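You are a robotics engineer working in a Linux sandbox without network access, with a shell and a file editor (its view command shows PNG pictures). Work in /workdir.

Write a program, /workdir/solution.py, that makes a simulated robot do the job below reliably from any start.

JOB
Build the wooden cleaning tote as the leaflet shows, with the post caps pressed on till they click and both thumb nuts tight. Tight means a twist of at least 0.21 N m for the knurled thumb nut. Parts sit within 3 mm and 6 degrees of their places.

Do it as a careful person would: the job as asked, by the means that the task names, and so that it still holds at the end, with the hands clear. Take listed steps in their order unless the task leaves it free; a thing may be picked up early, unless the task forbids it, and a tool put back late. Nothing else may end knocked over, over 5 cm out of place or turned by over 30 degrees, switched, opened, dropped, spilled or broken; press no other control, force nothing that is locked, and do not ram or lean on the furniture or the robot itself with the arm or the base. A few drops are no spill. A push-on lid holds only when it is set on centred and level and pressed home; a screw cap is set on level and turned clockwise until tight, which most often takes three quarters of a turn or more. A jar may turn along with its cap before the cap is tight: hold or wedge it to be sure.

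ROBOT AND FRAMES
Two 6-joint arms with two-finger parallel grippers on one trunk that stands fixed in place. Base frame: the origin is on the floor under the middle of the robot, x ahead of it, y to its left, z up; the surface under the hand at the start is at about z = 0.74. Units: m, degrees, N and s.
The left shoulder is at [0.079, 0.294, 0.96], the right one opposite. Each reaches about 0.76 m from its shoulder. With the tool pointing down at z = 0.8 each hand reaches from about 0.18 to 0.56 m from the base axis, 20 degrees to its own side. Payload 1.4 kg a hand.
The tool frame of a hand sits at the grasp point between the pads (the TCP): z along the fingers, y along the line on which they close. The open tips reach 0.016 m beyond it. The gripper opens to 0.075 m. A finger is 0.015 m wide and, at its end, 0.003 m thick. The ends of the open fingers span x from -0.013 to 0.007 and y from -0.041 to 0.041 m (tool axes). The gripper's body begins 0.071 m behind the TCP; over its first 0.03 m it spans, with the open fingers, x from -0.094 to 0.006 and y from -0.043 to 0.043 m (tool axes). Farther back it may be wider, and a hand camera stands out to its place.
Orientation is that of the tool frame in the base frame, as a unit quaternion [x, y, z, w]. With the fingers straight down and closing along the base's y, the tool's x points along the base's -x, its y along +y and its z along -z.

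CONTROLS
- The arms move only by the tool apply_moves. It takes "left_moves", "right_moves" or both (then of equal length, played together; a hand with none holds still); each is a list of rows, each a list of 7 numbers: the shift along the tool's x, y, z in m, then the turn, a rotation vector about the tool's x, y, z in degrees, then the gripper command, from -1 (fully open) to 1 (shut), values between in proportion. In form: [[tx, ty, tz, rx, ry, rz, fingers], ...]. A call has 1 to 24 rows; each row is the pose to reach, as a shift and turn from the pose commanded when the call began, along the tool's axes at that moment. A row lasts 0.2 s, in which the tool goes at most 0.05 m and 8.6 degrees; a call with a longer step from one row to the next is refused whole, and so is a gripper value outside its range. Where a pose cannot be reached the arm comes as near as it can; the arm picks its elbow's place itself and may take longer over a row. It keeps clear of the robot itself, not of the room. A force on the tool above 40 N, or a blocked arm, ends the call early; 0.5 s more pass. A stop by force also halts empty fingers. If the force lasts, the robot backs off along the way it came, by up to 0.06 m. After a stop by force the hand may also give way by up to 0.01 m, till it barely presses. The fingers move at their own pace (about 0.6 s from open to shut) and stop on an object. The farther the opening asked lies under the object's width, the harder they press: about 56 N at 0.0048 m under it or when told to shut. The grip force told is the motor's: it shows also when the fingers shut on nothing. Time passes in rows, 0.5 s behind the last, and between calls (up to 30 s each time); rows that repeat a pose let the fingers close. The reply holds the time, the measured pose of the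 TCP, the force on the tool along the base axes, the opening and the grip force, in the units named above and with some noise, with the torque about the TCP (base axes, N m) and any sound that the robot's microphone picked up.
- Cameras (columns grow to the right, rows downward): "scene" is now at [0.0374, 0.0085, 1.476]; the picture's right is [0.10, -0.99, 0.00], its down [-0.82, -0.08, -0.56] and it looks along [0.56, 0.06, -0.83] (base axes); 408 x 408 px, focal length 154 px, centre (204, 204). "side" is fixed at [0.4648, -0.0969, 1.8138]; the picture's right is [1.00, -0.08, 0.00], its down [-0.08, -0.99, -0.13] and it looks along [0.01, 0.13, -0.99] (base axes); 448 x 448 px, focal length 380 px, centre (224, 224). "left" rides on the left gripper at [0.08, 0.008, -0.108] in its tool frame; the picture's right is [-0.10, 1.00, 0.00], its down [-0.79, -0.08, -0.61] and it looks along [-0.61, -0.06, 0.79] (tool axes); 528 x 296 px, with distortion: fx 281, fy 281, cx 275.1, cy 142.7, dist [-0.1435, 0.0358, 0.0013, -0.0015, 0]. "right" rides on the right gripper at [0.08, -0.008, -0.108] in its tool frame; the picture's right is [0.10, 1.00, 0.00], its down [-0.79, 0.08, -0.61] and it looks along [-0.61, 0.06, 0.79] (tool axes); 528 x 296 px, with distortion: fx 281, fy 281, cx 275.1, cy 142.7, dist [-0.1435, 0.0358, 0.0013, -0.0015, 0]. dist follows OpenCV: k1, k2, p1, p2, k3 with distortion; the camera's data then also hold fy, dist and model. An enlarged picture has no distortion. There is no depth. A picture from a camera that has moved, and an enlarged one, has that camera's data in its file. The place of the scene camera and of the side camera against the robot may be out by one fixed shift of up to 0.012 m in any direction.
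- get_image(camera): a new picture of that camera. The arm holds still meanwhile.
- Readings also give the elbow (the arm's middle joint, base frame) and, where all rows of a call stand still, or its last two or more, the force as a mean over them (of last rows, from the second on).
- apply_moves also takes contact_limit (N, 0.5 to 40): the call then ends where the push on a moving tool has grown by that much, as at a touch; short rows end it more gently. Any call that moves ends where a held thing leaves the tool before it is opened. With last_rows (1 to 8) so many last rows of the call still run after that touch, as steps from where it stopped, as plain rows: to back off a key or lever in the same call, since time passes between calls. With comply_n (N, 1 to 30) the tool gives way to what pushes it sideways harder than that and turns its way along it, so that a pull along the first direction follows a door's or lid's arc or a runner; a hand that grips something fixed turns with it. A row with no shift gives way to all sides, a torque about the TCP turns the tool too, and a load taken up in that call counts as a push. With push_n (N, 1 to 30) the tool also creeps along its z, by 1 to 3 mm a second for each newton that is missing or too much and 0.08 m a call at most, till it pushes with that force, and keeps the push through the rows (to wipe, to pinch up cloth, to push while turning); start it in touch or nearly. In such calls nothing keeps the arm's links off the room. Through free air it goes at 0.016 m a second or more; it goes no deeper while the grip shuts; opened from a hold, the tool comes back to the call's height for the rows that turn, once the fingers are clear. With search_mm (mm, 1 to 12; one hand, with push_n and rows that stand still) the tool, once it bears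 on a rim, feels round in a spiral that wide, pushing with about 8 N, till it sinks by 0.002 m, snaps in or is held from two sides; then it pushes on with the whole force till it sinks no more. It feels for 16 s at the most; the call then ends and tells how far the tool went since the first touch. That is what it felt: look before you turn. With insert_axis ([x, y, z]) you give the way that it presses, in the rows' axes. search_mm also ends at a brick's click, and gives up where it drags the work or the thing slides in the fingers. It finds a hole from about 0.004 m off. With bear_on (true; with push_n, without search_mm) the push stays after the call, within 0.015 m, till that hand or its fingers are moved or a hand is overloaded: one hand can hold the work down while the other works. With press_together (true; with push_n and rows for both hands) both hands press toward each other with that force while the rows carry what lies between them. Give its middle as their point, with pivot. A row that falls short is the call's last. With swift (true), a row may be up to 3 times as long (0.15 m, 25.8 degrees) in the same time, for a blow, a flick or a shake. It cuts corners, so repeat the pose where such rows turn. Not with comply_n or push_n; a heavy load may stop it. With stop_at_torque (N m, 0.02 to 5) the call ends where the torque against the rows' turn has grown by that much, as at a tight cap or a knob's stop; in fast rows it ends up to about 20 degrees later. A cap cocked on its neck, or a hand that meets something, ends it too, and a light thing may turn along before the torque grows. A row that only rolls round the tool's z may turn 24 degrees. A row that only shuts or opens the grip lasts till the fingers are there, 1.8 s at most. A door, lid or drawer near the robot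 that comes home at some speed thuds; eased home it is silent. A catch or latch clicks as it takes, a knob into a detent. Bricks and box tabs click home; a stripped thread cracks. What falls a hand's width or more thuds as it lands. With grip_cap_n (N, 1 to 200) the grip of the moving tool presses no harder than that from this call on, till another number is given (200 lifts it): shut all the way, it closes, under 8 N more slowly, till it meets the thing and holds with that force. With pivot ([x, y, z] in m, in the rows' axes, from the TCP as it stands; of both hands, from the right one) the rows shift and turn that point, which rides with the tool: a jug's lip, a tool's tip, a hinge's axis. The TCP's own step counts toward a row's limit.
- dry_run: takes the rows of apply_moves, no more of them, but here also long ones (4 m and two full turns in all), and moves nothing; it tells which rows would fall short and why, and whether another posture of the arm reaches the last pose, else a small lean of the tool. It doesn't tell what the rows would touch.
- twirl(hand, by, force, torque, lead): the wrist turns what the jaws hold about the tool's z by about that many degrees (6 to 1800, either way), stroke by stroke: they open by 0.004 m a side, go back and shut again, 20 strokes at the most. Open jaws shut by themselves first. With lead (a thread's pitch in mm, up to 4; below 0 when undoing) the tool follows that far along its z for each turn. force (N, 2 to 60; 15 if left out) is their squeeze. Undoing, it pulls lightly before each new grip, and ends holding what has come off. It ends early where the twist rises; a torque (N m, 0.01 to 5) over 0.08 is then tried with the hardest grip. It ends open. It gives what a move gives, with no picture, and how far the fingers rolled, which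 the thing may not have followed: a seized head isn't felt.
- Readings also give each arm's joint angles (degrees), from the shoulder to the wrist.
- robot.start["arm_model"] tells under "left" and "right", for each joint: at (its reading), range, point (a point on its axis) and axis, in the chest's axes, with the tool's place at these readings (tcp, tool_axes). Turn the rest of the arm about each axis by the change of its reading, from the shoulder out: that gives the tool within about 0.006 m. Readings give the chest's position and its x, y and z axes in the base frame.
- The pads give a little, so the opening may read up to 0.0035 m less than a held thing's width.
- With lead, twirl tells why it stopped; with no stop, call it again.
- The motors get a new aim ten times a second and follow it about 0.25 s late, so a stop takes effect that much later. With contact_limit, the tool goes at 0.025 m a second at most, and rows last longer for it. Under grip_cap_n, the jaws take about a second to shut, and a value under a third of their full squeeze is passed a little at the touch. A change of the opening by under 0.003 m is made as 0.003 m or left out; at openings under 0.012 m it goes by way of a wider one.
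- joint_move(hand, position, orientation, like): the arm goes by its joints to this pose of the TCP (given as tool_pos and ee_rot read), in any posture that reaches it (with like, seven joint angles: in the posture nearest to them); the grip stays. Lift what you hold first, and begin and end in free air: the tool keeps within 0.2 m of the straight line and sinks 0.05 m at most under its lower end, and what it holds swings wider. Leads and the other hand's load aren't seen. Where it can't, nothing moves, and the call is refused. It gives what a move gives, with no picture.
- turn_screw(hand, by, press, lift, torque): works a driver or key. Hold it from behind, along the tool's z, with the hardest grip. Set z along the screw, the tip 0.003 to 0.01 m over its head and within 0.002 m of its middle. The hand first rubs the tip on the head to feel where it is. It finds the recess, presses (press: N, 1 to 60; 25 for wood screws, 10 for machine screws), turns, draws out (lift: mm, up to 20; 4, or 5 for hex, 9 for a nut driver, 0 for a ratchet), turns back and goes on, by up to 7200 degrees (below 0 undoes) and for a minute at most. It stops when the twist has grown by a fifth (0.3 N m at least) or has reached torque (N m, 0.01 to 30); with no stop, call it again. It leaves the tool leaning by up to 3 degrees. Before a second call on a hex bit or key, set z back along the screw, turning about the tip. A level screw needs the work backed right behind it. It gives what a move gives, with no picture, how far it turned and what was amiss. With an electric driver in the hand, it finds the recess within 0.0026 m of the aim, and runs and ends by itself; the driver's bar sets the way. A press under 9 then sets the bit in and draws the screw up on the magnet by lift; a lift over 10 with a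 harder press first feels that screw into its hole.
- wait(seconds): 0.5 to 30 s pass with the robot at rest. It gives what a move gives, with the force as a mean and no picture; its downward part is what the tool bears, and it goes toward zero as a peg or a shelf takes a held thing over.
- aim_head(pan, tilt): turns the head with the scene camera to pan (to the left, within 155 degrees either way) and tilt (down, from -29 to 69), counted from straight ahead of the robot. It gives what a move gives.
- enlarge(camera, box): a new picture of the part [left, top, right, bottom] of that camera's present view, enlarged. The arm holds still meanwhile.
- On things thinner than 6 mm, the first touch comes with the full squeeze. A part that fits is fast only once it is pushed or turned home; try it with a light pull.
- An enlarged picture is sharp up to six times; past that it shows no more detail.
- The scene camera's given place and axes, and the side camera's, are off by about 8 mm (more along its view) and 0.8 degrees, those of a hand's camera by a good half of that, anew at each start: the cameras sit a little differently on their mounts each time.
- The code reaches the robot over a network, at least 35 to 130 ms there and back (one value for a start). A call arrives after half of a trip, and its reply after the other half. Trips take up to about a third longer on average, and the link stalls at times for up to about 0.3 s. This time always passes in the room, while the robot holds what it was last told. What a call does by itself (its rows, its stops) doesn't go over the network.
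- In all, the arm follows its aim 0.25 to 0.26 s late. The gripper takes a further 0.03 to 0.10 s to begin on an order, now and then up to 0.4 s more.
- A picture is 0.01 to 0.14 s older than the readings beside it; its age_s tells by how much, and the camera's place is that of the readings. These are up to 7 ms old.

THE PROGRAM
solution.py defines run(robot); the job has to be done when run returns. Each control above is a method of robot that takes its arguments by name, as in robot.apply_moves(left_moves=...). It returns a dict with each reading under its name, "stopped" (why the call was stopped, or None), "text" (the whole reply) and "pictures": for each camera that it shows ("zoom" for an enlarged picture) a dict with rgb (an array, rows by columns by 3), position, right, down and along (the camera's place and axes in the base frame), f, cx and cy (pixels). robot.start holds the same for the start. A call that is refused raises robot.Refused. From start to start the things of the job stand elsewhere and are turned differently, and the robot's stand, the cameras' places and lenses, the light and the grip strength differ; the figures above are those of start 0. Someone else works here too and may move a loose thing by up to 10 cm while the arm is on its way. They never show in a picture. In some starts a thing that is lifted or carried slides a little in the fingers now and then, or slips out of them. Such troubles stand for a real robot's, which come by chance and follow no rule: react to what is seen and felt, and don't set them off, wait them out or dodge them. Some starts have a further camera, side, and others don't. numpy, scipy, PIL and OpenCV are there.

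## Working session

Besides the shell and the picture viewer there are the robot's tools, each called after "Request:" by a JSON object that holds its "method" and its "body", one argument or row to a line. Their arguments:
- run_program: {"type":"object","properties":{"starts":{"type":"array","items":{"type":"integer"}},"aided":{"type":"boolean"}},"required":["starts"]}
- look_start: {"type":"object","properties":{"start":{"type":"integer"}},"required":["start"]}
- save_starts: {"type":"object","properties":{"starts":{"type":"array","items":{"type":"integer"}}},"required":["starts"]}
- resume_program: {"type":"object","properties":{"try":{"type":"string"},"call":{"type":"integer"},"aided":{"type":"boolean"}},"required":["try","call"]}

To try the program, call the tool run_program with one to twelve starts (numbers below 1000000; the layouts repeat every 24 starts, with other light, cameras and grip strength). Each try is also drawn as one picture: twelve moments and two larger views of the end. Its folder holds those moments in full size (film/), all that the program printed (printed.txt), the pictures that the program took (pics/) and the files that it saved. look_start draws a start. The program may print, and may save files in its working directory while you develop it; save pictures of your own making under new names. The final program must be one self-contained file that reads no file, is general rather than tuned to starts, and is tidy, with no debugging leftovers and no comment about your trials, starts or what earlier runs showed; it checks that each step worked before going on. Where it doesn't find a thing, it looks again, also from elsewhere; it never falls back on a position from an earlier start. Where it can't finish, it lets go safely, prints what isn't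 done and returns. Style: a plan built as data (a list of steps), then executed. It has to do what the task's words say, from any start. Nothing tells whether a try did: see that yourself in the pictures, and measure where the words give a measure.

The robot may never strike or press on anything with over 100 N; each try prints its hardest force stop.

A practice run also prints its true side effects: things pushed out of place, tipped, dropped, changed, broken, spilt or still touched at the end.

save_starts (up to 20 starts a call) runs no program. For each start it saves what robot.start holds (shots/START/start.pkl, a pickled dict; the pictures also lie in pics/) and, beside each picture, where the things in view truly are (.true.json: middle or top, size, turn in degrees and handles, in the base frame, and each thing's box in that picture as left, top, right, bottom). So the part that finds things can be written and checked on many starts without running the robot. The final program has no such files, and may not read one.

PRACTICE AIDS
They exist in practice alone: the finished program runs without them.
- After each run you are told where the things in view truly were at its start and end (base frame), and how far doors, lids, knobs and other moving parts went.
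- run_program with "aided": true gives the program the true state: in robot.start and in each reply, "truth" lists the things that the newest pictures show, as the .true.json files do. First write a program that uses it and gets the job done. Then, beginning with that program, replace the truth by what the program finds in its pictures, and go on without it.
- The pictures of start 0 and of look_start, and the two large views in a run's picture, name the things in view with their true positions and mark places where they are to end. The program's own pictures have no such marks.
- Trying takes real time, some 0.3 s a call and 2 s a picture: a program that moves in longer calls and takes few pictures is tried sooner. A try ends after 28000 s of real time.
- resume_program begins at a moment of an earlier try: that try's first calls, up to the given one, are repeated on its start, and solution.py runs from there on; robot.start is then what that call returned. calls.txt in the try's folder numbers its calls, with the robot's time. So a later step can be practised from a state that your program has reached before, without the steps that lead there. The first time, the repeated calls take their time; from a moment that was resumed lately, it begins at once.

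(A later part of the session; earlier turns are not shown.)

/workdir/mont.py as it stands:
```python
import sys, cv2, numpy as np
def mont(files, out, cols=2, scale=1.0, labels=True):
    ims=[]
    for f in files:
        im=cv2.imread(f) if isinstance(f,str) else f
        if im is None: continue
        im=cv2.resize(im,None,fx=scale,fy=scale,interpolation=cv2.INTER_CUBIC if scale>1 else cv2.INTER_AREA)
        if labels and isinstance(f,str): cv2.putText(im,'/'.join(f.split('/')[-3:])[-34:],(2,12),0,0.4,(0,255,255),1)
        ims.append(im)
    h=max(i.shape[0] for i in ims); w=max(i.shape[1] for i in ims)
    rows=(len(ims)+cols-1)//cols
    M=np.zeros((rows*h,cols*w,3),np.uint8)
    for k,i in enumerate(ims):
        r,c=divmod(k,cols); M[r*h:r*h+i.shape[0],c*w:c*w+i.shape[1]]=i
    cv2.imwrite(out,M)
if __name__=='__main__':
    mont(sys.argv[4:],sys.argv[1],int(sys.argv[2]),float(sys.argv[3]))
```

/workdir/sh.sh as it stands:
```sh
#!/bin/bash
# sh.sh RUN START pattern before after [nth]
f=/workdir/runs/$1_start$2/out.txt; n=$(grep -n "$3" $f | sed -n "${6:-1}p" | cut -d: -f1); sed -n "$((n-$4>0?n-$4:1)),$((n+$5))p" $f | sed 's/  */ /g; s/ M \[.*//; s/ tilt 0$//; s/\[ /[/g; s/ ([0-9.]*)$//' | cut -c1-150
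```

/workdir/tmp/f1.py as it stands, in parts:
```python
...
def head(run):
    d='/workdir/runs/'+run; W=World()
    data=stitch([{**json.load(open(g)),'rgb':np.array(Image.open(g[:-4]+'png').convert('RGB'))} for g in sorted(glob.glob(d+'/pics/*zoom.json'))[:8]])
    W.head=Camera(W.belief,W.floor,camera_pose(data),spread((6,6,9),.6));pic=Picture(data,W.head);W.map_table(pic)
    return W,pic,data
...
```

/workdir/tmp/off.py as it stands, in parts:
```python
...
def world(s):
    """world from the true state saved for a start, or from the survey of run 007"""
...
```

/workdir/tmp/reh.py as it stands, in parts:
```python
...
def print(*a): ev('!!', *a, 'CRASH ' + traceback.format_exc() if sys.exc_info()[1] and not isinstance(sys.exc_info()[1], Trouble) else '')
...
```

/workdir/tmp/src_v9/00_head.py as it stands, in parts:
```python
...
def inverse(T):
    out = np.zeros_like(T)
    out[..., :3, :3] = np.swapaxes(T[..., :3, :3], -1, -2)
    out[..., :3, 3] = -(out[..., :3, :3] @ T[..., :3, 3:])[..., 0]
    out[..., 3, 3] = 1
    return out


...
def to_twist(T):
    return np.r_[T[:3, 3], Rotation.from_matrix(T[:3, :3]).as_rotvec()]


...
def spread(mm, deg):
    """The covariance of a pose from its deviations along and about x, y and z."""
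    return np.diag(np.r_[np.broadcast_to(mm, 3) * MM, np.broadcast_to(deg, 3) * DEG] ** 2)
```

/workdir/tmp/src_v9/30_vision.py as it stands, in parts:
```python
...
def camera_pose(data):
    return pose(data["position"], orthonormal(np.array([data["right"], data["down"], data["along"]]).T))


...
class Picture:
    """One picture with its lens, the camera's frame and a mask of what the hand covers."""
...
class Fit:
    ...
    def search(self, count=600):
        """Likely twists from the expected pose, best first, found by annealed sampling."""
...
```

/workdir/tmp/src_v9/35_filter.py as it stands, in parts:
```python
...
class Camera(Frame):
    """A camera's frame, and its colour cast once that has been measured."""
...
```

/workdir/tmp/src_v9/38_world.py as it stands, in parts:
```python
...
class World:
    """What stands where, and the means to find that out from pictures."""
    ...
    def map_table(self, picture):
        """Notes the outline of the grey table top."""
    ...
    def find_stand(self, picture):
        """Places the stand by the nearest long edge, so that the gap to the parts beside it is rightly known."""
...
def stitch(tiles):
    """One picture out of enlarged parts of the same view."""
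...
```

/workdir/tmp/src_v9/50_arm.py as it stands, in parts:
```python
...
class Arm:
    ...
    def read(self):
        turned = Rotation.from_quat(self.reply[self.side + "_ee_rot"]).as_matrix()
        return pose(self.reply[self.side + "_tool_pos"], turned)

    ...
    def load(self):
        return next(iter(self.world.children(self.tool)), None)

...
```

```bash
cd /workdir/runs/035_start87 && ls o0061.jpg o0084.jpg o0199.jpg o0369.jpg o036[0-9].jpg; python3 /workdir/mont.py /workdir/tmp/m.png 2 0.9 o0061.jpg o0084.jpg o0199.jpg o0369.jpg o0366.jpg o0365.jpg; cd /workdir; ./sh.sh 035 87 "STEP put in the white side panel 4" 0 52 | grep -v "^\[[0-9 ]*\] \.[0-9]"
```

```text
o0061.jpg
o0084.jpg
o0199.jpg
o0360.jpg
o0361.jpg
o0362.jpg
o0363.jpg
o0364.jpg
o0365.jpg
o0366.jpg
o0367.jpg
o0369.jpg
o0369.jpg
[634 1104] STEP put in the white side panel 4 real 1421 cpu 200
[634 1104] carry inf None
[634 1104] carry inf None
[634 1104] best_haul base 5.7 left [354.6 -0.2] -> [350. 40.] turn 0 blockers []
[634 1104] hemmed_in []
[634 1104] route room 40 mid 40 15 via [-48 8 104 63 3 6 -54 5 77 78 -5 43]
[635 1115] swing l p[306. 14. 927.] q[-55. 27. 84. 73. -1. 76.]
[636 1115] see#348 base True s0.72 e1141 su0 tier0/3 brown d [-0.2 -0.3 0.8 -0.1 0.1 -0. ] 
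[637 1117] settle True [0. -0.2 1.2]
[640 1121] settle True [-0.4 -0.3 -0.9]
[641 1122] grip 12.0
[646 1127] settle False [-0.7 0.3 -3.5]
[648 1127] see#349 base True s0.75 e1337 su1 tier0/1 wood d [0.2 1.5 1.4 0.1 0.2 -0.3] 
[650 1129] see#350 base True s0.75 e1361 su2 tier0/1 wood d [-2.1 1.8 1.7 0.9 0. -2.2] 
[652 1130] see#351 base True s0.72 e1311 su5 tier0/1 wood d [-3.9 1.9 2.8 1.4 0.8 -2. ] 
[654 1131] see#352 base True s0.72 e1313 su9 tier0/3 wood d [-3.5 1.5 3.5 1.9 1.3 -0.9] 
[656 1133] see#353 base True s0.71 e1271 su14 tier0/3 wood d [-3.5 1. 5. 2. 2.1 -1.1] 
[658 1135] see#354 base True s0.71 e1276 su10 tier0/3 wood d [0.1 0.9 2.9 2.3 1.6 -0.2] 
[660 1137] see#355 base True s0.71 e1270 su9 tier0/3 wood d [-1.4 0.4 2.9 2.1 1.8 -0.4] 
[662 1139] see#356 base True s0.70 e1252 su10 tier0/3 wood d [-0.6 0.1 3.4 2.3 1.6 -0.1] 
[664 1142] grip 40.0
[666 1144] see#357 base True s0.74 e1180 su15 tier0/1 brown d [1.3 2.2 -3.3 -0.4 -1.1 -1.5] 
[666 1144] carry 2.2 left
[666 1144] carry 2.2 left
[666 1144] route room 10 mid 40 28 via [-34 8 97 77 -1 25 -15 12 105 79 4 -52]
[668 1153] swing l p[325. 259. 861.] q[-4. 6. 126. 50. -8. -70.]
[669 1153] see#358 rack True s0.72 e2210 su1 tier0/3 None d [-1. 0.2 -0.2 0. 0.1 0.1] 
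[669 1153] see base False
[670 1153] see#360 panel True s0.82 e396 su6 tier0/1 white d [-0.2 0.2 -0.1 -0. -0.1 0.1] 
[671 1155] settle True [2.4 0. 4.3]
[673 1158] settle True [-0.3 0.8 -0.4]
[674 1159] grip 3.6
[675 1159] see#361 rack True s0.61 e2098 su1 tier0/1 None d [-0.6 -0. -0. 0. -0. -0.2] 
[675 1159] see#362 panel True s0.70 e157 su4 tier0/1 white d [0.8 -0. -0.3 -0.2 -0.7 0.1] 
[677 1162] see#363 rack True s0.70 e2034 su1 tier0/1 None d [-0.4 0.5 0.2 0.1 -0. -0.1] 
[679 1165] see#364 panel True s0.80 e262 su1 tier0/2 white d [-0.2 0.1 -0.1 0. 0.1 0.1] 
[679 1165] route room 40 mid 35 15 via [-4 5 91 61 -7 -19 -50 21 69 60 4 11]
[681 1173] swing l p[390. -30. 930.] q[-47. 51. 41. 86. 5. 57.]
[682 1173] see#365 base True s0.77 e804 su3 tier0/1 brown d [-2.9 3.3 0.1 0.4 0.1 -0.1] 
[683 1173] see#366 panel True s0.84 e173 su2 tier0/2 white d [-0.3 0. -0.2 -0. 0.1 0.1] 
[683 1173] see#367 base True s0.76 e880 su1 tier0/1 brown d [0. 0.2 -0.1 0.2 0.1 0.1] 
[685 1176] settle True [0.8 -0.1 -0. 0.6 -0. 0.4]
[690 1180] settle False [0.7 -2.2 1.6 0.5 -2.1 2.6]
```

View /workdir/tmp/m.png

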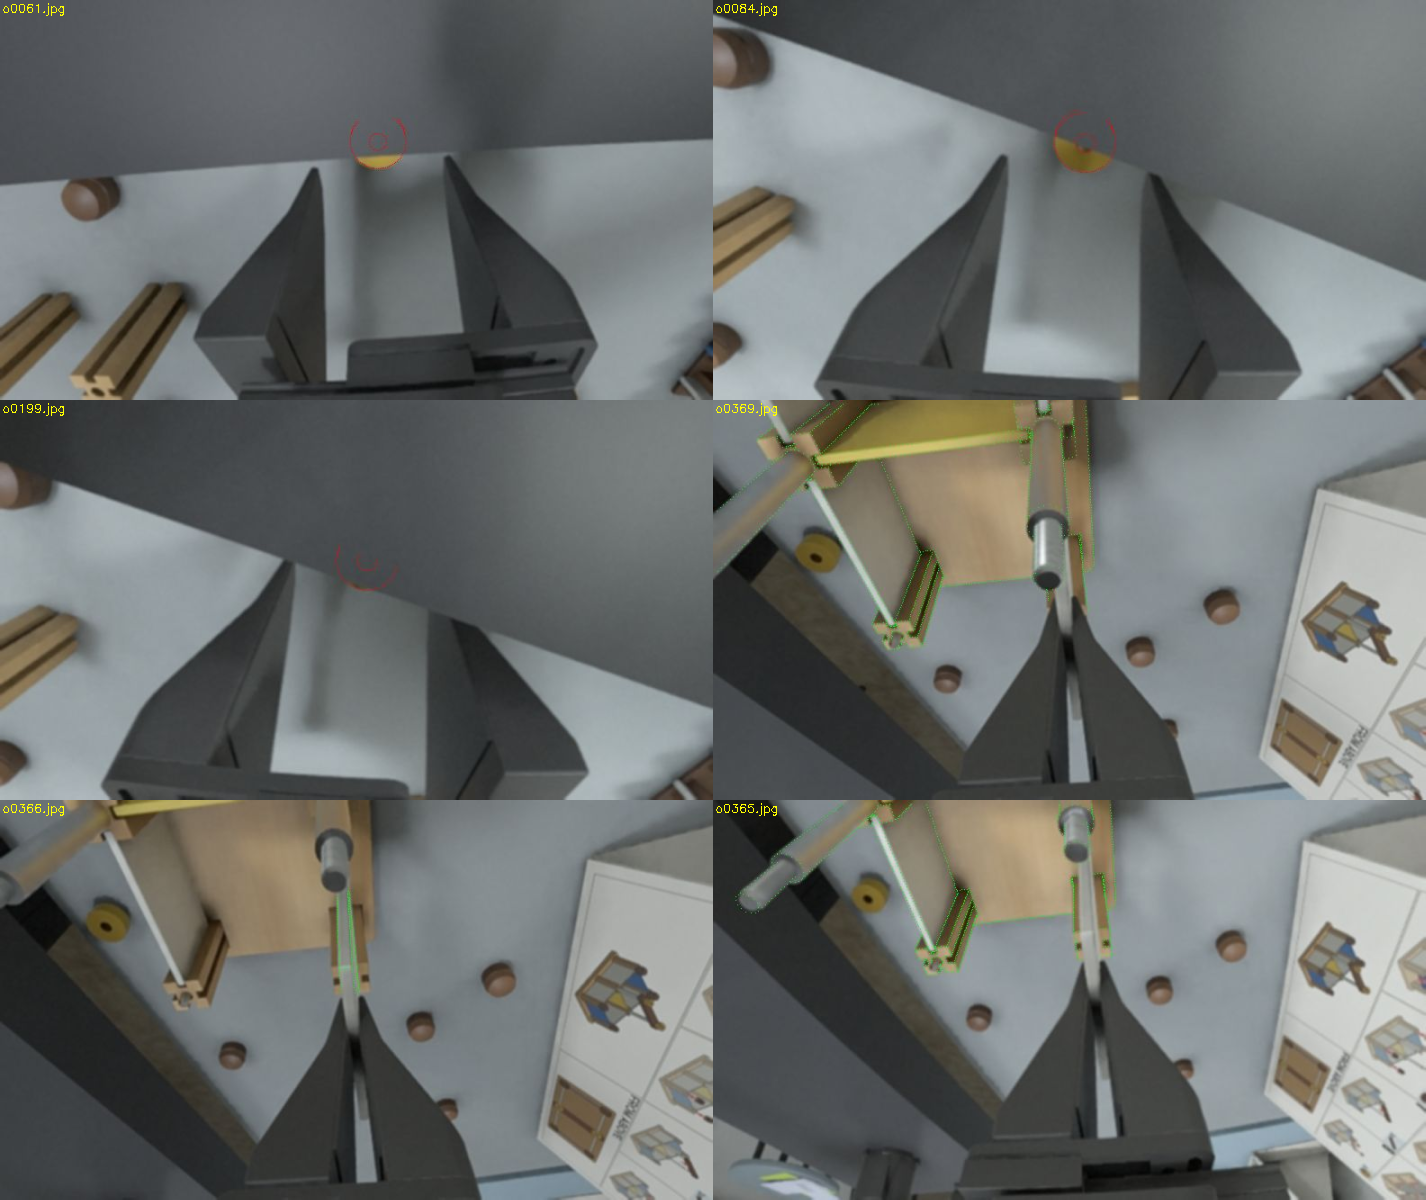

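```bash
cd /workdir && grep -n -i -B1 -A6 "^STAND\|^BODY" src/*.py | head -60; cat src/40_space.py; grep -n "def hides" -A22 src/20_shapes.py;  grep -n "def shows" -A16 src/30_vision.py; grep -n "def share" -B2 -A10 src/30_vision.py; grep -n "def visible" -A22 src/30_vision.py
```

```text
src/20_shapes.py-221-
src/20_shapes.py:222:BODY, STAND = body_shape(), stand_shape()
src/20_shapes.py-223-UNSEEN = box_shape((250, 750), (-400, 400), (740, 930))
src/20_shapes.py-224-
src/20_shapes.py-225-
src/20_shapes.py-226-FINGER_BACK = np.array([(6.85, 0, 14.4), (7, 2.7, 15.6), (7.25, 7.67, -12.7), (7.3, 21.1, -44.9)])
src/20_shapes.py-227-FINGER_FRONT = np.array([(6.85, 0, 14.4), (-3.3, 0, 14.4), (-15.9, 0, 1.35), (-22.7, 0.5, -6.1), (-38, 1.5, -23.15)])
src/20_shapes.py-228-FINGER_ROOT = np.array([(20, 0, -68), (20, 24, -68), (-60, 0, -50), (-60, 24, -60)])
# -------------------------------------------------------------- free space

def balls(radius, *points):
    return np.array([(*p, radius) for p in points], float)


FINGER_BALLS = np.vstack([
    balls(1.5, (5.5, 1.5, 14.5), (-2, 1.5, 13.5), (-8, 1.5, 7.5), (-14, 1.5, 1)),
    balls(2.5, (4.5, 2.5, 6), (-3, 2.5, 3)),
    balls(3.5, (3.5, 3.5, -3), (-7, 3.5, -5), (-18, 3.5, -7)),
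    balls(5, (2, 5, -15), (-11, 5, -16), (-25, 5, -17)),
    balls(8, (0, 8, -30), (-17, 8, -30), (-34, 8, -30)),
    balls(11, (0, 11, -47), (-22, 11, -47), (-46, 11, -47), (8, 11, -60), (-18, 11, -66), (-42, 11, -66),
          (-66, 11, -72), (-86, 11, -74))])
HAND_BALLS = np.vstack([
    balls(15, *itertools.product((-81, -56, -32, -7), (-30, 0, 30), (-86,))),
    balls(40, (-44, 0, -125), (-44, 0, -166)),
    balls(10, (12, 0, -124), (30, 0, -124), (48, 0, -123), (66, 0, -123))])
WRIST_BALLS = balls(38, (-45, 0, 74)) * MM
FOREARM_BALLS = balls(45, (0, 0, 0), (-60, 0, 70), (-60, 0, 130), (-60, 0, 190), (-60, 0, 245)) * MM


def hand_balls(side, gaps):
    """The hand and its camera, with the fingers at one gap or at several."""
    fingers = [np.c_[points, FINGER_BALLS[:, 3]] for gap in np.ravel(gaps)
               for points in finger_points(FINGER_BALLS[:, :3], gap)]
    return np.vstack([*fingers, HAND_BALLS, balls(21, (88, 8 * SIDES[side], -119))]) * MM


def cramped(room, wanted):
    """A cost for having less room than wanted; infinite where there is next to none."""
    return np.where(room > wanted / 10, 3 * np.maximum(1 - room / wanted, 0) ** 2, np.inf)


def filling(shape, T):
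    """Balls that fill the box around a small part at pose T."""
    low, high = shape.bounds()
    radius = (high - low).min() / 2
    axes = [np.linspace(a + radius, b - radius, 1 + round((b - a - 2 * radius) / 0.016)) for a, b in zip(low, high)]
    centres = apply(T, np.array(list(itertools.product(*axes))))
    return np.c_[centres, np.full(len(centres), radius * 1.1)]


class Space:
    """The room that an arm has with a given opening and load, among the known things but those named."""

    FAR, CEILING = 0.04, 0.5

    def __init__(self, world, tool, gap, load=None, but=()):
        self.tool, self.side, self.table_z = tool, tool.side, world.table.world()[2, 3]
        self.obstacles = [(thing.shape, thing.world()) for thing in world.things
                          if thing.known() and thing is not load and thing not in but]
        if not world.base.known():
            self.obstacles.append((UNSEEN, np.eye(4)))
        carried = filling(load.shape, load.T) if load else np.zeros((0, 4))
        self.parts = ((6, np.vstack([carried, hand_balls(self.side, gap)])), (3, WRIST_BALLS), (2, FOREARM_BALLS))
        self.radii = np.concatenate([part[:, 3] for _, part in self.parts])
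        self.may_touch = (self.radii < 4 * MM) | (np.arange(len(self.radii)) < len(carried))

    def centres(self, q):
        frames = chain(self.side, q)
        return np.concatenate([apply(frames[k], part[:, :3]) for k, part in self.parts], -2)

    def room(self, q):
        """For each posture the least distance to anything (negative out of reach) and the height over the table."""
        read = self.tool.as_read(q)
        ok = ((read > JOINT_LOW - 8 * DEG) & (read < JOINT_HIGH + 2 * DEG)).all(-1)
        room, height = np.full(ok.shape, -1.0), np.zeros(ok.shape)
        centres = self.centres(q[ok])
        radii = np.broadcast_to(self.radii, centres.shape[:2])
        heights = centres[..., 2] - radii - self.table_z
        gaps = np.where(self.may_touch & (heights > 0), self.FAR, np.minimum(heights, self.FAR))
        body = (BODY, np.eye(4), self.centres(read[ok]))
        for shape, T, points in [(*thing, centres) for thing in self.obstacles] + [body]:
            corners = apply(T, shape.corners())
            near = heights + self.table_z < corners[:, 2].max() + self.FAR
            near[near] = (np.abs(points[near] - corners.mean(0)) - radii[near][:, None]
                          < np.ptp(corners, axis=0) / 2 + self.FAR).all(1)
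            if near.any():
                gaps[near] = np.minimum(gaps[near], shape.distance(apply(inverse(T), points[near])) - radii[near])
        room[ok], height[ok] = gaps.min(1), heights.min(1)
        return room, height

    def hides(self, point, eyes):
        """From which of the eyes a point cannot well be seen."""
        return np.any([shape.hides(apply(inverse(T), eyes), apply(inverse(T), point), 3 * MM)
                       for shape, T in self.obstacles
                       if norm(apply(T, shape.ball()[0]) - point) < shape.ball()[1] + 0.15], 0)

    def reach(self, T, heights=(0,)):
        """The strain of holding the tool at poses T, each raised by each of the heights."""
        return np.max([strain(self.tool.as_read(backward(self.side, raised(T, h)))) for h in heights], 0)

    def effort(self, T, heights=(0,), wanted=0.015):
        """The same, plus the cost of being cramped."""
        cost = self.reach(T, heights)
        ok = np.isfinite(cost)
        if ok.any():
            room = self.room(backward(self.side, np.array([raised(T[ok], h) for h in heights])))[0].min(0)
            cost[ok] += cramped(room, wanted)
        return cost

    def route(self, start, goal, wanted=0.03):
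        """Four postures from start to goal; the way between them keeps the wanted distance wherever it can."""
        ends = np.array([start, goal])
        (end_room, end_height), end_places = self.room(ends), forward(self.side, ends)[:, :3, 3]
        least = min(wanted / 2.5, end_room.min() - 1.5 * MM)

        def costs(routes):
            t = np.linspace(0, 1, count)[:, None]
            q = routes[:, :-1, None] * (1 - t) + routes[:, 1:, None] * t
            places = forward(self.side, q)[..., :3, 3]
            steps = norm(np.diff(places, axis=2)) + 0.05 * norm(np.diff(q, axis=2))
            room, height = (value[..., 1:] for value in self.room(q))
            needed = (end_room - 3 * MM + 0.2 * norm(places[..., 1:, None, :] - end_places)).min(-1)
            lack = np.maximum(np.minimum(needed, 0.9 * wanted) - room, 0).max((1, 2))
            burden = 30 * np.maximum(1 - room / wanted, 0) ** 2 + 10 * np.maximum(1 - height / 0.11, 0) ** 2
            burden = (steps * burden).sum((1, 2))
            too_high = places[..., 1:, 2] > max(self.table_z + self.CEILING, end_places[:, 2].max() + MM)
            blocked = ((room < least) | too_high | (height < min(0, end_height.min() - MM))).any((1, 2))
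            return np.c_[steps.sum((1, 2)) + burden + 300 * lack + 1000 * blocked, burden, lack]

        best = start + np.outer(np.linspace(0, 1, 4), goal - start)
        count = int(np.clip(norm(goal - start) / (5 * DEG), 8, 22))
        lowest, burden, lack = costs(best[None])[0]
        for k, scale in enumerate((1, 0.6, 0.3, 0.6) * 6):
            if lowest < 1000 and lack < k * 0.3 * MM + 1e-6 and (burden < 0.15 or k >= 4):
                break
            routes = np.repeat(best[None], 16, 0)
            routes[:, 1:3] += RANDOM.normal((0, -6, -4, 0, 0, 0), (12, 12, 12, 12, 4, 12), (16, 2, 6)) * DEG * scale
            routes[:, 1:3] = np.clip(routes[:, 1:3], JOINT_LOW + JOINT_SPARE, JOINT_HIGH - JOINT_SPARE)
            found = costs(routes)
            if found[:, 0].min() < lowest:
                best, (lowest, burden, lack) = routes[found[:, 0].argmin()], found[found[:, 0].argmin()]
        if lowest >= 1000:
            raise Trouble("there is no free way for the arm")
        return best


101:    def hides(self, points, eye, grown=-0.1 * MM):
102-        """Which of the points cannot be seen from eye."""
103-        ray = eye - points
104-        ray[np.abs(ray) < 1e-9] = 1e-9
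105-        a = (self.boxes[:, None, 0] - grown - points) / ray
106-        b = (self.boxes[:, None, 1] + grown - points) / ray
107-        enter, leave = [np.minimum(a, b).max(2)], [np.maximum(a, b).min(2)]
108-        flat = (ray[:, :2] ** 2).sum(1)
109-        for x, y, r, z0, z1 in self.tubes:
110-            off = points[:, :2] - (x, y)
111-            mid = -(off * ray[:, :2]).sum(1) / flat
112-            half = np.sqrt(np.maximum(mid ** 2 - ((off ** 2).sum(1) - (r + grown) ** 2) / flat, 0))
113-            a, b = (z0 - grown - points[:, 2]) / ray[:, 2], (z1 + grown - points[:, 2]) / ray[:, 2]
114-            enter.append(np.maximum(mid - half, np.minimum(a, b)))
115-            leave.append(np.minimum(mid + half, np.maximum(a, b)))
116-        enter, leave = np.vstack(enter), np.vstack(leave)
117-        return ((leave > np.maximum(enter, 0)) & (enter < 1)).any(0)
118-
119-
120-CORNERS = [(i * 110, j * 55) for i in (1, -1) for j in (1, -1)]
121-MIDDLES = [(0, 55), (0, -55)]
122-
123-
51:    def shows(self, points, screens=(), grown=0.4 * MM):
52-        """Which points are in the picture and behind neither the hand nor one of the (shape, pose) screens."""
53-        u = self.project(points)
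54-        ok = (points[:, 2] > 0.02) & (u > 2).all(1) & (u < self.size - 3).all(1)
55-        ok[ok] = self.covered[tuple(u[ok].round().astype(int).T[::-1])] == 0
56-        rays = points / norm(points)[:, None]
57-        for shape, where in screens:
58-            middle, radius = shape.ball()
59-            near = ok & (norm(np.cross(rays, apply(where, middle))) < radius + grown)
60-            if near.any():
61-                back = inverse(where)
62-                ok[near] = ~shape.hides(apply(back, points[near]), back[:3, 3], grown)
63-        return ok
64-
65-    def cover(self, points):
66-        hull = cv2.convexHull(self.project(points).round().astype(np.int32))
67-        cv2.fillConvexPoly(self.covered, hull, 1)
205-        return self.surprise(match) < 50 and match.evidence > 2 * norm(match.T[:3, 3] - self.T[:3, 3]) / MM
206-
207:    def share(self):
208-        """How much of the side that faces the camera is in view."""
209-        eye = inverse(self.T)[:3, 3]
210-        points = self.shape.edges(eye)[0][::5]
211-        return self.picture.shows(apply(self.T, points[~self.shape.hides(points, eye)]), self.others).mean()
212-
213-    def room(self, T, but=None):
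214-        """How far the shape's core is from the other shapes."""
215-        core = apply(T, self.shape.core)
216-        return min((other.distance(apply(inverse(U), core)).min(initial=1) for other, U in self.others
217-                    if other is not but), default=1)
129:    def visible(self, T, most):
130-        eye = inverse(T)[:3, 3]
131-        points, tangents = self.shape.edges(eye)
132-        stride = max(1, int(len(points) / (4 * most)), int(2 * norm(eye) / self.picture.f / MM))
133-        points, tangents = points[::stride], tangents[::stride]
134-        ok = ~self.shape.hides(points, eye)
135-        ok[ok] = self.picture.shows(apply(T, points[ok]), self.others)
136-        keep = np.flatnonzero(ok)[::max(1, round(ok.sum() / most))]
137-        return points[keep], tangents[keep], ok.sum() * stride * MM * self.picture.f / norm(eye)
138-
139-    def linearise(self, T, points, tangents):
140-        """Pixels, their normals, and how they move with a twist of the shape."""
141-        moves = [np.broadcast_to(e, points.shape) for e in np.eye(3)] + [np.cross(e, points) for e in np.eye(3)]
142-        u = self.picture.project(apply(T, points))
143-        change = (self.picture.project(apply(T, points + 1e-6 * np.array(moves + [tangents]))) - u) / 1e-6
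144-        normals = change[6, :, ::-1] * (-1, 1) / (norm(change[6])[:, None] + 1e-9)
145-        return u, normals, np.moveaxis(change[:6], 0, -1)
146-
147-    def search(self, count=600):
148-        """Likely twists from the expected pose, best first, found by annealed sampling."""
149-        points, tangents, _ = self.visible(self.T, 160)
150-        if len(points) < 12:
151-            return [], 0
```

```bash
cd /workdir && ls runs/035_start87/pics | grep -n "11[4-7]_\|14[01]_" | head; cat runs/035_start87/pics/000_scene.json; python3 - <<'E'
import cv2,glob
im=cv2.imread('/workdir/runs/035_start87/pics/000_scene.png')
a=cv2.resize(im,None,fx=2.4,fy=2.4,interpolation=cv2.INTER_CUBIC)
f=sorted(glob.glob('/workdir/runs/035_start87/film/*.png'))
b=cv2.imread(f[-1]); b=cv2.resize(b,a.shape[1::-1],interpolation=cv2.INTER_CUBIC)
import numpy as np
cv2.imwrite('/workdir/tmp/m.png',np.hstack([a,b]))
E
```

```text
317:141_zoom.json
318:141_zoom.png
{"position": [0.0306, 0.005, 1.4691], "right": [0.0654, -0.9979, 0.0], "down": [-0.8707, -0.0571, -0.4884], "along": [0.4874, 0.0319, -0.8726], "f": 189.4, "cx": 204.0, "cy": 204.0, "age_s": 0.034}
```

View /workdir/tmp/m.png

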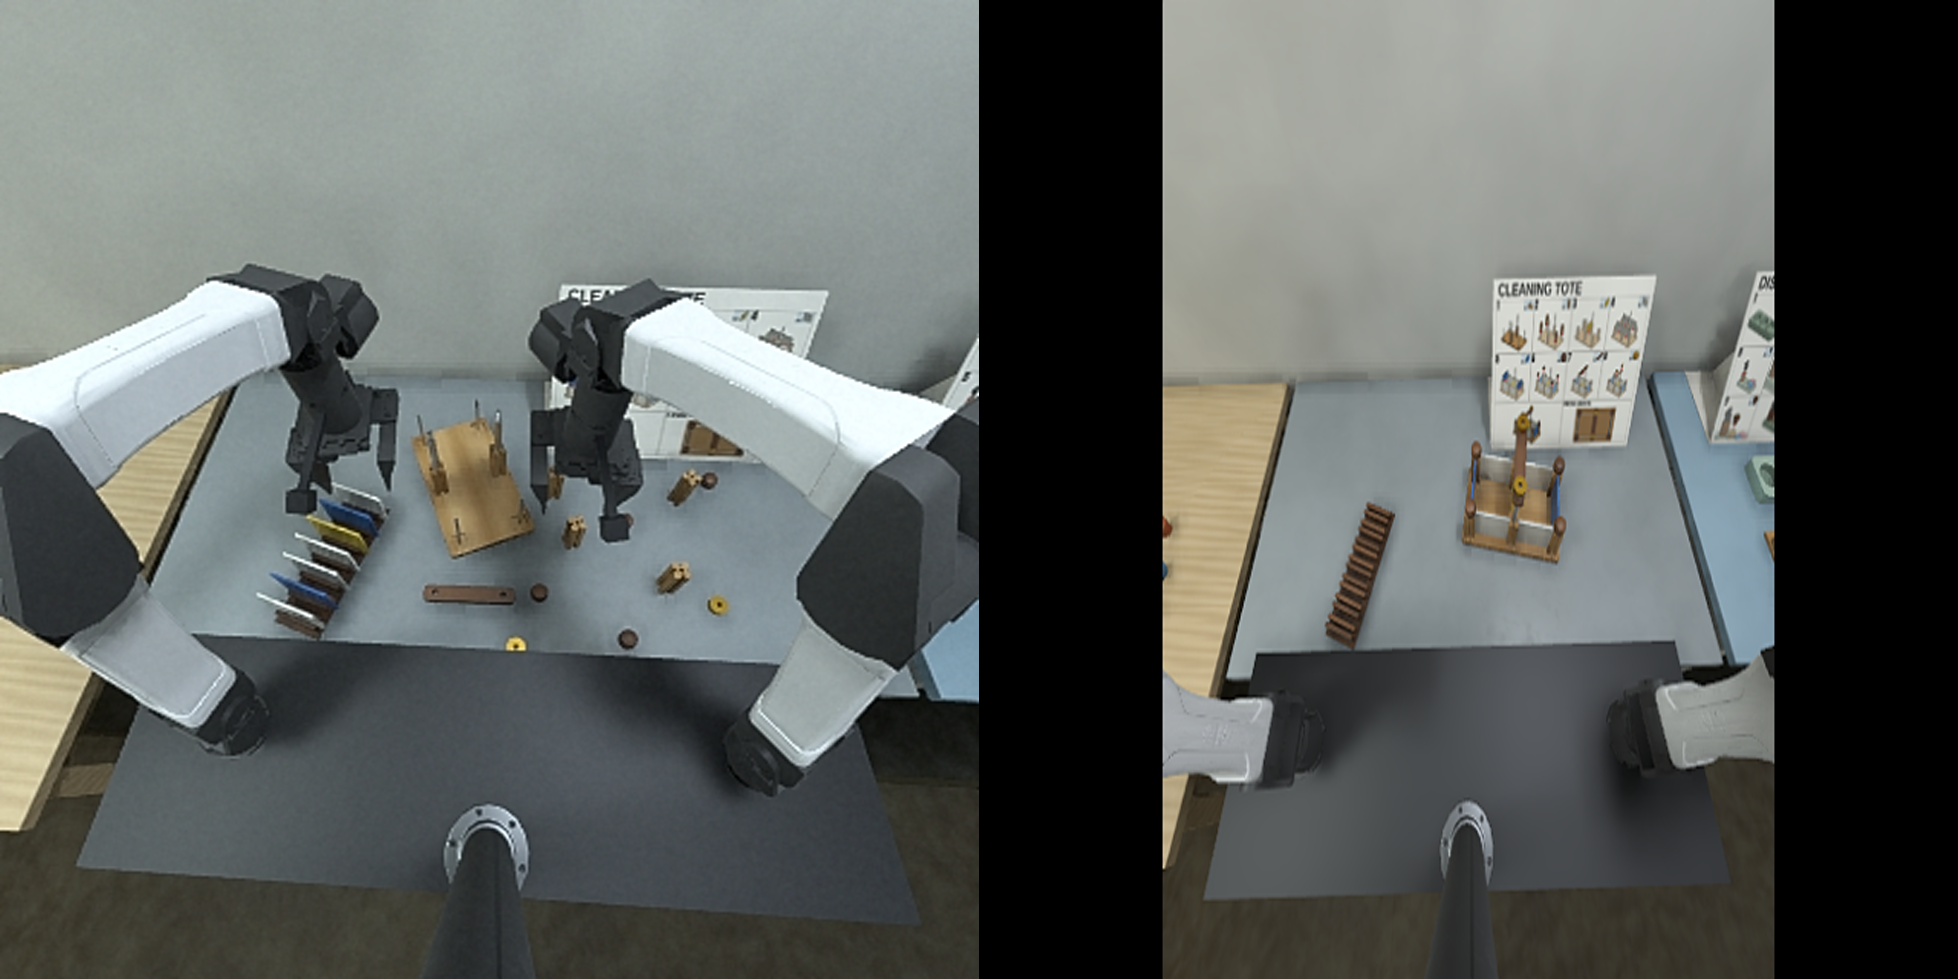

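```bash
cd /workdir && sed -n 200,223p src/20_shapes.py; cat tmp/mkw.py; sed -n 1,60p tmp/reh.py; ls tmp/*.py | head -80 | tr '\n' ' '
```

```text
def box_shape(x, y, z):
    s = Shape()
    s.solid(x, y, z)
    return s


def body_shape():
    """The stand, the shoulders and the head's mast, with the distance that the robot itself keeps from them."""
    s = box_shape((-90, 166), (-435, 435), (793, 865))
    s.tube(58, (860, 1020), (60, 300))
    s.tube(58, (860, 1020), (60, -300))
    s.tube(45, (860, 1500))
    return s


def stand_shape():
    s = box_shape((-80, 162), (-430, 430), (798, 860))
    s.path([(162, -350, 860), (162, 350, 860)])
    return s


BODY, STAND = body_shape(), stand_shape()
UNSEEN = box_shape((250, 750), (-400, 400), (740, 930))
exec(open('/workdir/tmp/off.py').read())
for n in map(int, sys.argv[1:]): world(n); print(n, flush=True)
"""offline rehearsal of the planner: perfect kinematic robot, no vision. usage: reh.py [-v] layout[:seed] ..."""
exec(open('/workdir/tmp/off.py').read())
import traceback, builtins
V = '-v' in sys.argv; M = '-m' in sys.argv
S = dict(t=0.0, ev=[], job=None)
def ev(*a):
    S['ev'].append(' '.join(map(str, a)))
    if V: builtins.print('[%4.0f]' % S['t'], *a, flush=True)
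def print(*a): ev('!!', *a, 'CRASH ' + traceback.format_exc() if sys.exc_info()[1] and not isinstance(sys.exc_info()[1], Trouble) else '')
class Mock:
    class Refused(Exception): pass
    def __init__(s):
        s.start = pickle.load(open('/workdir/shots/0/start.pkl', 'rb'))
        s.rep = {k: v for k, v in s.start.items() if k != 'pictures'}; s.rep.update(text='', stopped=None)
    def apply_moves(s, left_moves=None, right_moves=None, **k):
        side, rows = ('left', left_moves) if left_moves else ('right', right_moves)
        arm = [a for a in S['job'].arms if a.side == side][0]
        rep = s.rep = dict(s.rep); rep['text'] = ''
        T = arm.read()
        for r in rows:
            N = arm.command @ from_twist(np.r_[r[:3], np.array(r[3:6]) * DEG]); q = backward(side, N); S['t'] += .2
            if not np.isfinite(q).all() or (q < JOINT_LOW - 9 * DEG).any() or (q > JOINT_HIGH + 3 * DEG).any():
                rep['text'] = 'out of reach'; ev('   short', side, (N[:3, 3] * 1e3).round(), (q / DEG).round()); break
            T = N
        S['t'] += .6
        sp = Space(S['job'].world, arm.tool, arm.gap()); c = sp.centres(backward(side, T)); d = (BODY.distance(c) - sp.radii).min()
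        if d < 0: ev('   body %.0f' % (d * 1e3), side)
        rep[side + '_tool_pos'] = list(T[:3, 3]); rep[side + '_ee_rot'] = list(Rotation.from_matrix(T[:3, :3]).as_quat())
        rep[side + '_finger_gap'] = arm.opening or S.get('width', .024)
        return rep
    def aim_head(s, **k): pass
def snap(s, box=None):
    d = dict(s.robot.start['pictures'][s.side]); d['rgb'] = np.zeros((74, 132, 3), np.uint8); d['f'] /= 4; d['cx'] /= 4; d['cy'] /= 4
    return Picture(d, s.camera)
Arm.snap = snap
def see(s, pic, thing, *a, **k):
    if thing.parent is s.table and thing.kind in HANDLING and s.fit(pic, thing).share() < .4: return None
    return True
Arm.find_fingers = lambda s: None
World.observe = World.track = see
World.find_lost = World.turned_over = World.forget = lambda s, *a: None
Job.survey = lambda s: s.use(None)
Job.look_around = lambda s: None
Insertion.holds_fast = lambda s: True
CapInsertion.put_in = lambda s: s.lower(1.5 * MM, 1) or True
_hand = Insertion.hand_over
def turn_once(s):
    s.arm.grip(0); s.arm.send(s.commands(s.stroke, -3 * MM)); s.arm.grip(s.way.opening); ev('   stroke', len(s.stroke)); return True
Tightening.turn_once = turn_once
_seize = Job.seize
def seize(s, arm, thing, *a):
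    S['width'] = HANDLING[thing.kind].width if thing.kind in HANDLING else .012
    if M and thing.parent is s.world.table and thing.kind in HANDLING and S['moves'] < 3 and S['rng'].random() < .2:
        S['moves'] += 1; W = s.world
        g = Ground([footprint(o) for o in W.things if o.known() and o is not thing and o.kind != 'stand'])
        for _ in range(50):
            an = S['rng'].uniform(0, 7); r = S['rng'].uniform(.04, .1); T = shift(r * np.cos(an), r * np.sin(an)) @ thing.T
            if g.clearance(outline(thing.shape, T)) > .01 and W.on_table(outline(thing.shape, T), .01).all() and .19 < T[0, 3] < .62 and outline(thing.shape, T)[:, 0].min() > .18:
                thing.T = T; ev('   moved', thing.kind, (T[:2, 3] * 1e3).round()); raise Trouble('holds fast: moved')
    if thing.kind in HANDLING and thing.parent is s.world.table:
tmp/b1.py tmp/b2.py tmp/b3.py tmp/b4.py tmp/b5.py tmp/bd.py tmp/bd2.py tmp/c1.py tmp/capv.py tmp/e1.py tmp/e10.py tmp/e11.py tmp/e12.py tmp/e13.py tmp/e14.py tmp/e2.py tmp/e26.py tmp/e27.py tmp/e28.py tmp/e3.py tmp/e33.py tmp/e34.py tmp/e35.py tmp/e36.py tmp/e4.py tmp/e5.py tmp/e6.py tmp/e7.py tmp/e8.py tmp/e9.py tmp/ed.py tmp/ends.py tmp/f1.py tmp/f2.py tmp/f3.py tmp/f4.py tmp/f5.py tmp/f6.py tmp/flip.py tmp/g1.py tmp/g2.py tmp/g3.py tmp/g5.py tmp/g6.py tmp/hooks.py tmp/k1.py tmp/k2.py tmp/mk.py tmp/mkw.py tmp/nutfit.py tmp/off.py tmp/p1.py tmp/p2.py tmp/p3.py tmp/p4.py tmp/r1.py tmp/r2.py tmp/r3.py tmp/r4.py tmp/r5.py tmp/r6.py tmp/r7.py tmp/r87.py tmp/reh.py tmp/rr.py tmp/s1.py tmp/s2.py tmp/s3.py tmp/solution_031.py tmp/solution_033.py tmp/st.py tmp/stitch.py tmp/sv.py tmp/sv2.py tmp/sv3.py tmp/t1.py tmp/t2.py tmp/t3.py tmp/t4.py tmp/t5.py 
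```

```bash
cd /workdir && cat tmp/off.py; cat tmp/st.py | head -40; grep -n "get_image\|enlarge" runs/035_start87/calls.txt | awk -F: '{print NR, $2}' | grep " 116 \| 140 \| 251 "
```

```text
import glob,pickle,sys,time,os
exec(''.join(open(f).read() for f in sorted(glob.glob('/workdir/src/*.py'))))
np.set_printoptions(precision=1,suppress=True,linewidth=200)
sys.path.insert(0,'/workdir')
class R: pass
def world(s):
    """world from the true state saved for a start, or from the survey of run 007"""
    f=f'/workdir/tmp/W{s}.pkl'
    if not os.path.exists(f):
        import json
        from PIL import Image
        d=[d for d in sorted(glob.glob(f'/workdir/runs/*_start{s}')) if len(glob.glob(d+'/pics/*zoom.json'))>=8][-1];W=World()
        data=stitch([{**json.load(open(g)),'rgb':np.array(Image.open(g[:-4]+'png').convert('RGB'))} for g in sorted(glob.glob(d+'/pics/*zoom.json'))[:8]])
        W.head=Camera(W.belief,W.floor,camera_pose(data),spread((6,6,9),.6));pic=Picture(data,W.head);W.map_table(pic);W.find_lost(pic)
        [W.observe(pic,p) for p in W.all('panel')]
        pickle.dump([(t.kind,t.T,t.colour,t.parent is not None, KINDS[t.kind].rests.index(t.rest) if 0 else 0) for t in W.things[:-1]]+[W.table_edges],open(f,'wb'))
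    D=pickle.load(open(f,'rb'));W=World();W.table_edges=D[-1]
    for t,(k,T,c,ok,_) in zip(W.things,D[:-1]):
        t.colour=c
        if ok and k!='panel': t.attach(W.table,T,spread(1,1))
    r=R();r.start=pickle.load(open('/workdir/shots/0/start.pkl','rb'))
    arms=[Arm(r,W,x) for x in SIDES]
    return W,arms,Planner(W,arms)
import sys,glob,re,collections
C=collections.defaultdict(lambda: collections.Counter())
for d in sorted(sum([glob.glob(f'/workdir/runs/{r}_start*') for r in sys.argv[1:]],[])):
    for blk in open(d+'/out.txt').read().split('STEP ')[1:]:
        name=blk.split(' real')[0]
        if not re.match('put in|screw',name): continue
        k=re.sub(r' \d','',name).split()[-1]; k={'divider':'panel'}.get(k,k)
        w=len(re.findall(r'\] +\.16 \[',blk)); f=len(re.findall(r'lower \w+ False',blk)); p=blk.count('PRINT')-blk.count('is built')
        C[k]['n']+=1; C[k]['wiggled']+=w>0; C[k]['wiggles']+=w; C[k]['lowerFalse']+=f>0; C[k]['trouble']+=p>0
for k,c in C.items(): print(k,dict(c))
45 116 226.5 s get_image
58 140 280.2 s get_image
121 251 539.0 s get_image
```

```bash
cd /workdir && cat > tmp/stand1.py <<'E'
exec(open('/workdir/tmp/off.py').read())
import json
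from PIL import Image
def survey(d):
    W=World()
    data=stitch([{**json.load(open(g)),'rgb':np.array(Image.open(g[:-4]+'png').convert('RGB'))} for g in sorted(glob.glob(d+'/pics/*zoom.json'))[:8]])
    W.head=Camera(W.belief,W.floor,camera_pose(data),spread((6,6,9),.6));pic=Picture(data,W.head);W.map_table(pic)
    fit=W.fit(pic,W.stand); tw=fit.search()[0][:1]
    r=W.find_stand(pic)
    return W,pic,tw
if __name__=='__main__':
  for d in sys.argv[1:]:
    W,pic,tw=survey(d)
    print(d[-12:], 'stand', W.stand.world()[:3,3]*1e3, 'twist', [t[:3]*1e3 for t in tw], 'head', to_twist(W.head.T@inverse(camera_pose(json.load(open(sorted(glob.glob(d+'/pics/*zoom.json'))[0])))))*1e3, flush=True)
E
python3 tmp/stand1.py runs/035_start* runs/034_start20[0-7]; ls runs/035_start87/pics | sed -n '90,102p'; cat runs/035_start87/pics/045_left.json
```

```text
035_start109 stand [-3.4  0.   0. ] twist [array([-15. , -11.6,   6.6])] head [ 8.9 -1.3 -0.5 -0.8 -5.9  3.9]
035_start201 stand [-1.3  0.   0. ] twist [array([-1.7, -3. , -8. ])] head [ 3.3  0.4 -0.2  0.3 -2.2 -1.3]
035_start202 stand [16.8  0.   0. ] twist [array([67.8,  3.6, -9.3])] head [-45.    0.2   3.5   0.1  29.8  -0.3]
035_start212 stand [-1.1  0.   0. ] twist [array([-2.7, 19. , -1.7])] head [ 2.8 -1.9 -0.2 -1.2 -1.8  5.6]
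035_start213 stand [0.1 0.  0. ] twist [array([-8.2, -3.8,  8.8])] head [-0.2  2.8  0.   1.7  0.2 -8. ]
035_start214 stand [1.8 0.  0. ] twist [array([18.7, 12.4, -5.5])] head [ -4.8   3.7   0.3   2.2   3.2 -10.2]
035_start215 stand [4.2 0.  0. ] twist [array([31.4, -2.2, -0.4])] head [-11.1   0.9   0.7   0.6   7.4  -2.5]
035_start216 stand [7.5 0.  0. ] twist [array([ 27.5, -20.4,  -7.8])] head [-19.9  -2.7   1.3  -1.5  13.2   6.8]
035_start217 stand [-3.8  0.   0. ] twist [array([5.3, 7.7, 2. ])] head [ 9.9  1.  -0.5  0.6 -6.6 -3. ]
035_start218 stand [1.1 0.  0. ] twist [array([21.5,  6. ,  1.1])] head [-2.9  1.9  0.2  1.1  2.  -5.3]
/035_start77 stand [-0.3  0.   0. ] twist [array([3.4, 6.1, 6.6])] head [ 0.8 -1.7 -0.  -1.1 -0.5  4.9]
/035_start87 stand [-11.9   0.    0. ] twist [array([-44.1,  -4.6,   0.1])] head [ 30.4   4.3  -1.3   3.1 -20.1 -15.7]
034_start200 stand [-0.5  0.   0. ] twist [array([17.3, -6.6,  2. ])] head [ 1.2  1.6 -0.1  1.  -0.8 -4.5]
034_start201 stand [-1.3  0.   0. ] twist [array([ -4.7, -22.3,  -0.5])] head [ 3.4  0.5 -0.2  0.3 -2.3 -1.4]
034_start202 stand [-5.1  0.   0. ] twist [array([-20.3, -16. ,  11.9])] head [13.2  0.3 -0.7  0.2 -8.7 -0.9]
034_start203 stand [10.8  0.   0. ] twist [array([44.4,  2.2, -8.6])] head [-28.7   7.2   2.    4.   19.1 -17.4]
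034_start204 stand [2.1 0.  0. ] twist [array([ 8.8, 11.4, -4.1])] head [-5.5  2.7  0.3  1.7  3.6 -7.6]
034_start205 stand [-7.1  0.   0. ] twist [array([-24.3,   5.1,  -6. ])] head [ 18.2   1.   -0.9   0.7 -12.1  -3.3]
034_start206 stand [1.8 0.  0. ] twist [array([23.5, 13. , -4.9])] head [-4.8 -6.3  0.3 -3.8  3.2 17.4]
034_start207 stand [3.6 0.  0. ] twist [array([ 6. , 20.9,  4.1])] head [-9.3 -2.1  0.6 -1.3  6.2  5.8]
1016_zoom.png
1031_right.json
1031_right.png
1032_zoom.json
1032_zoom.png
1037_zoom.json
1037_zoom.png
1039_zoom.json
1039_zoom.png
103_zoom.json
103_zoom.png
1041_right.json
1041_right.pngcat: runs/035_start87/pics/045_left.json: No such file or directory
```

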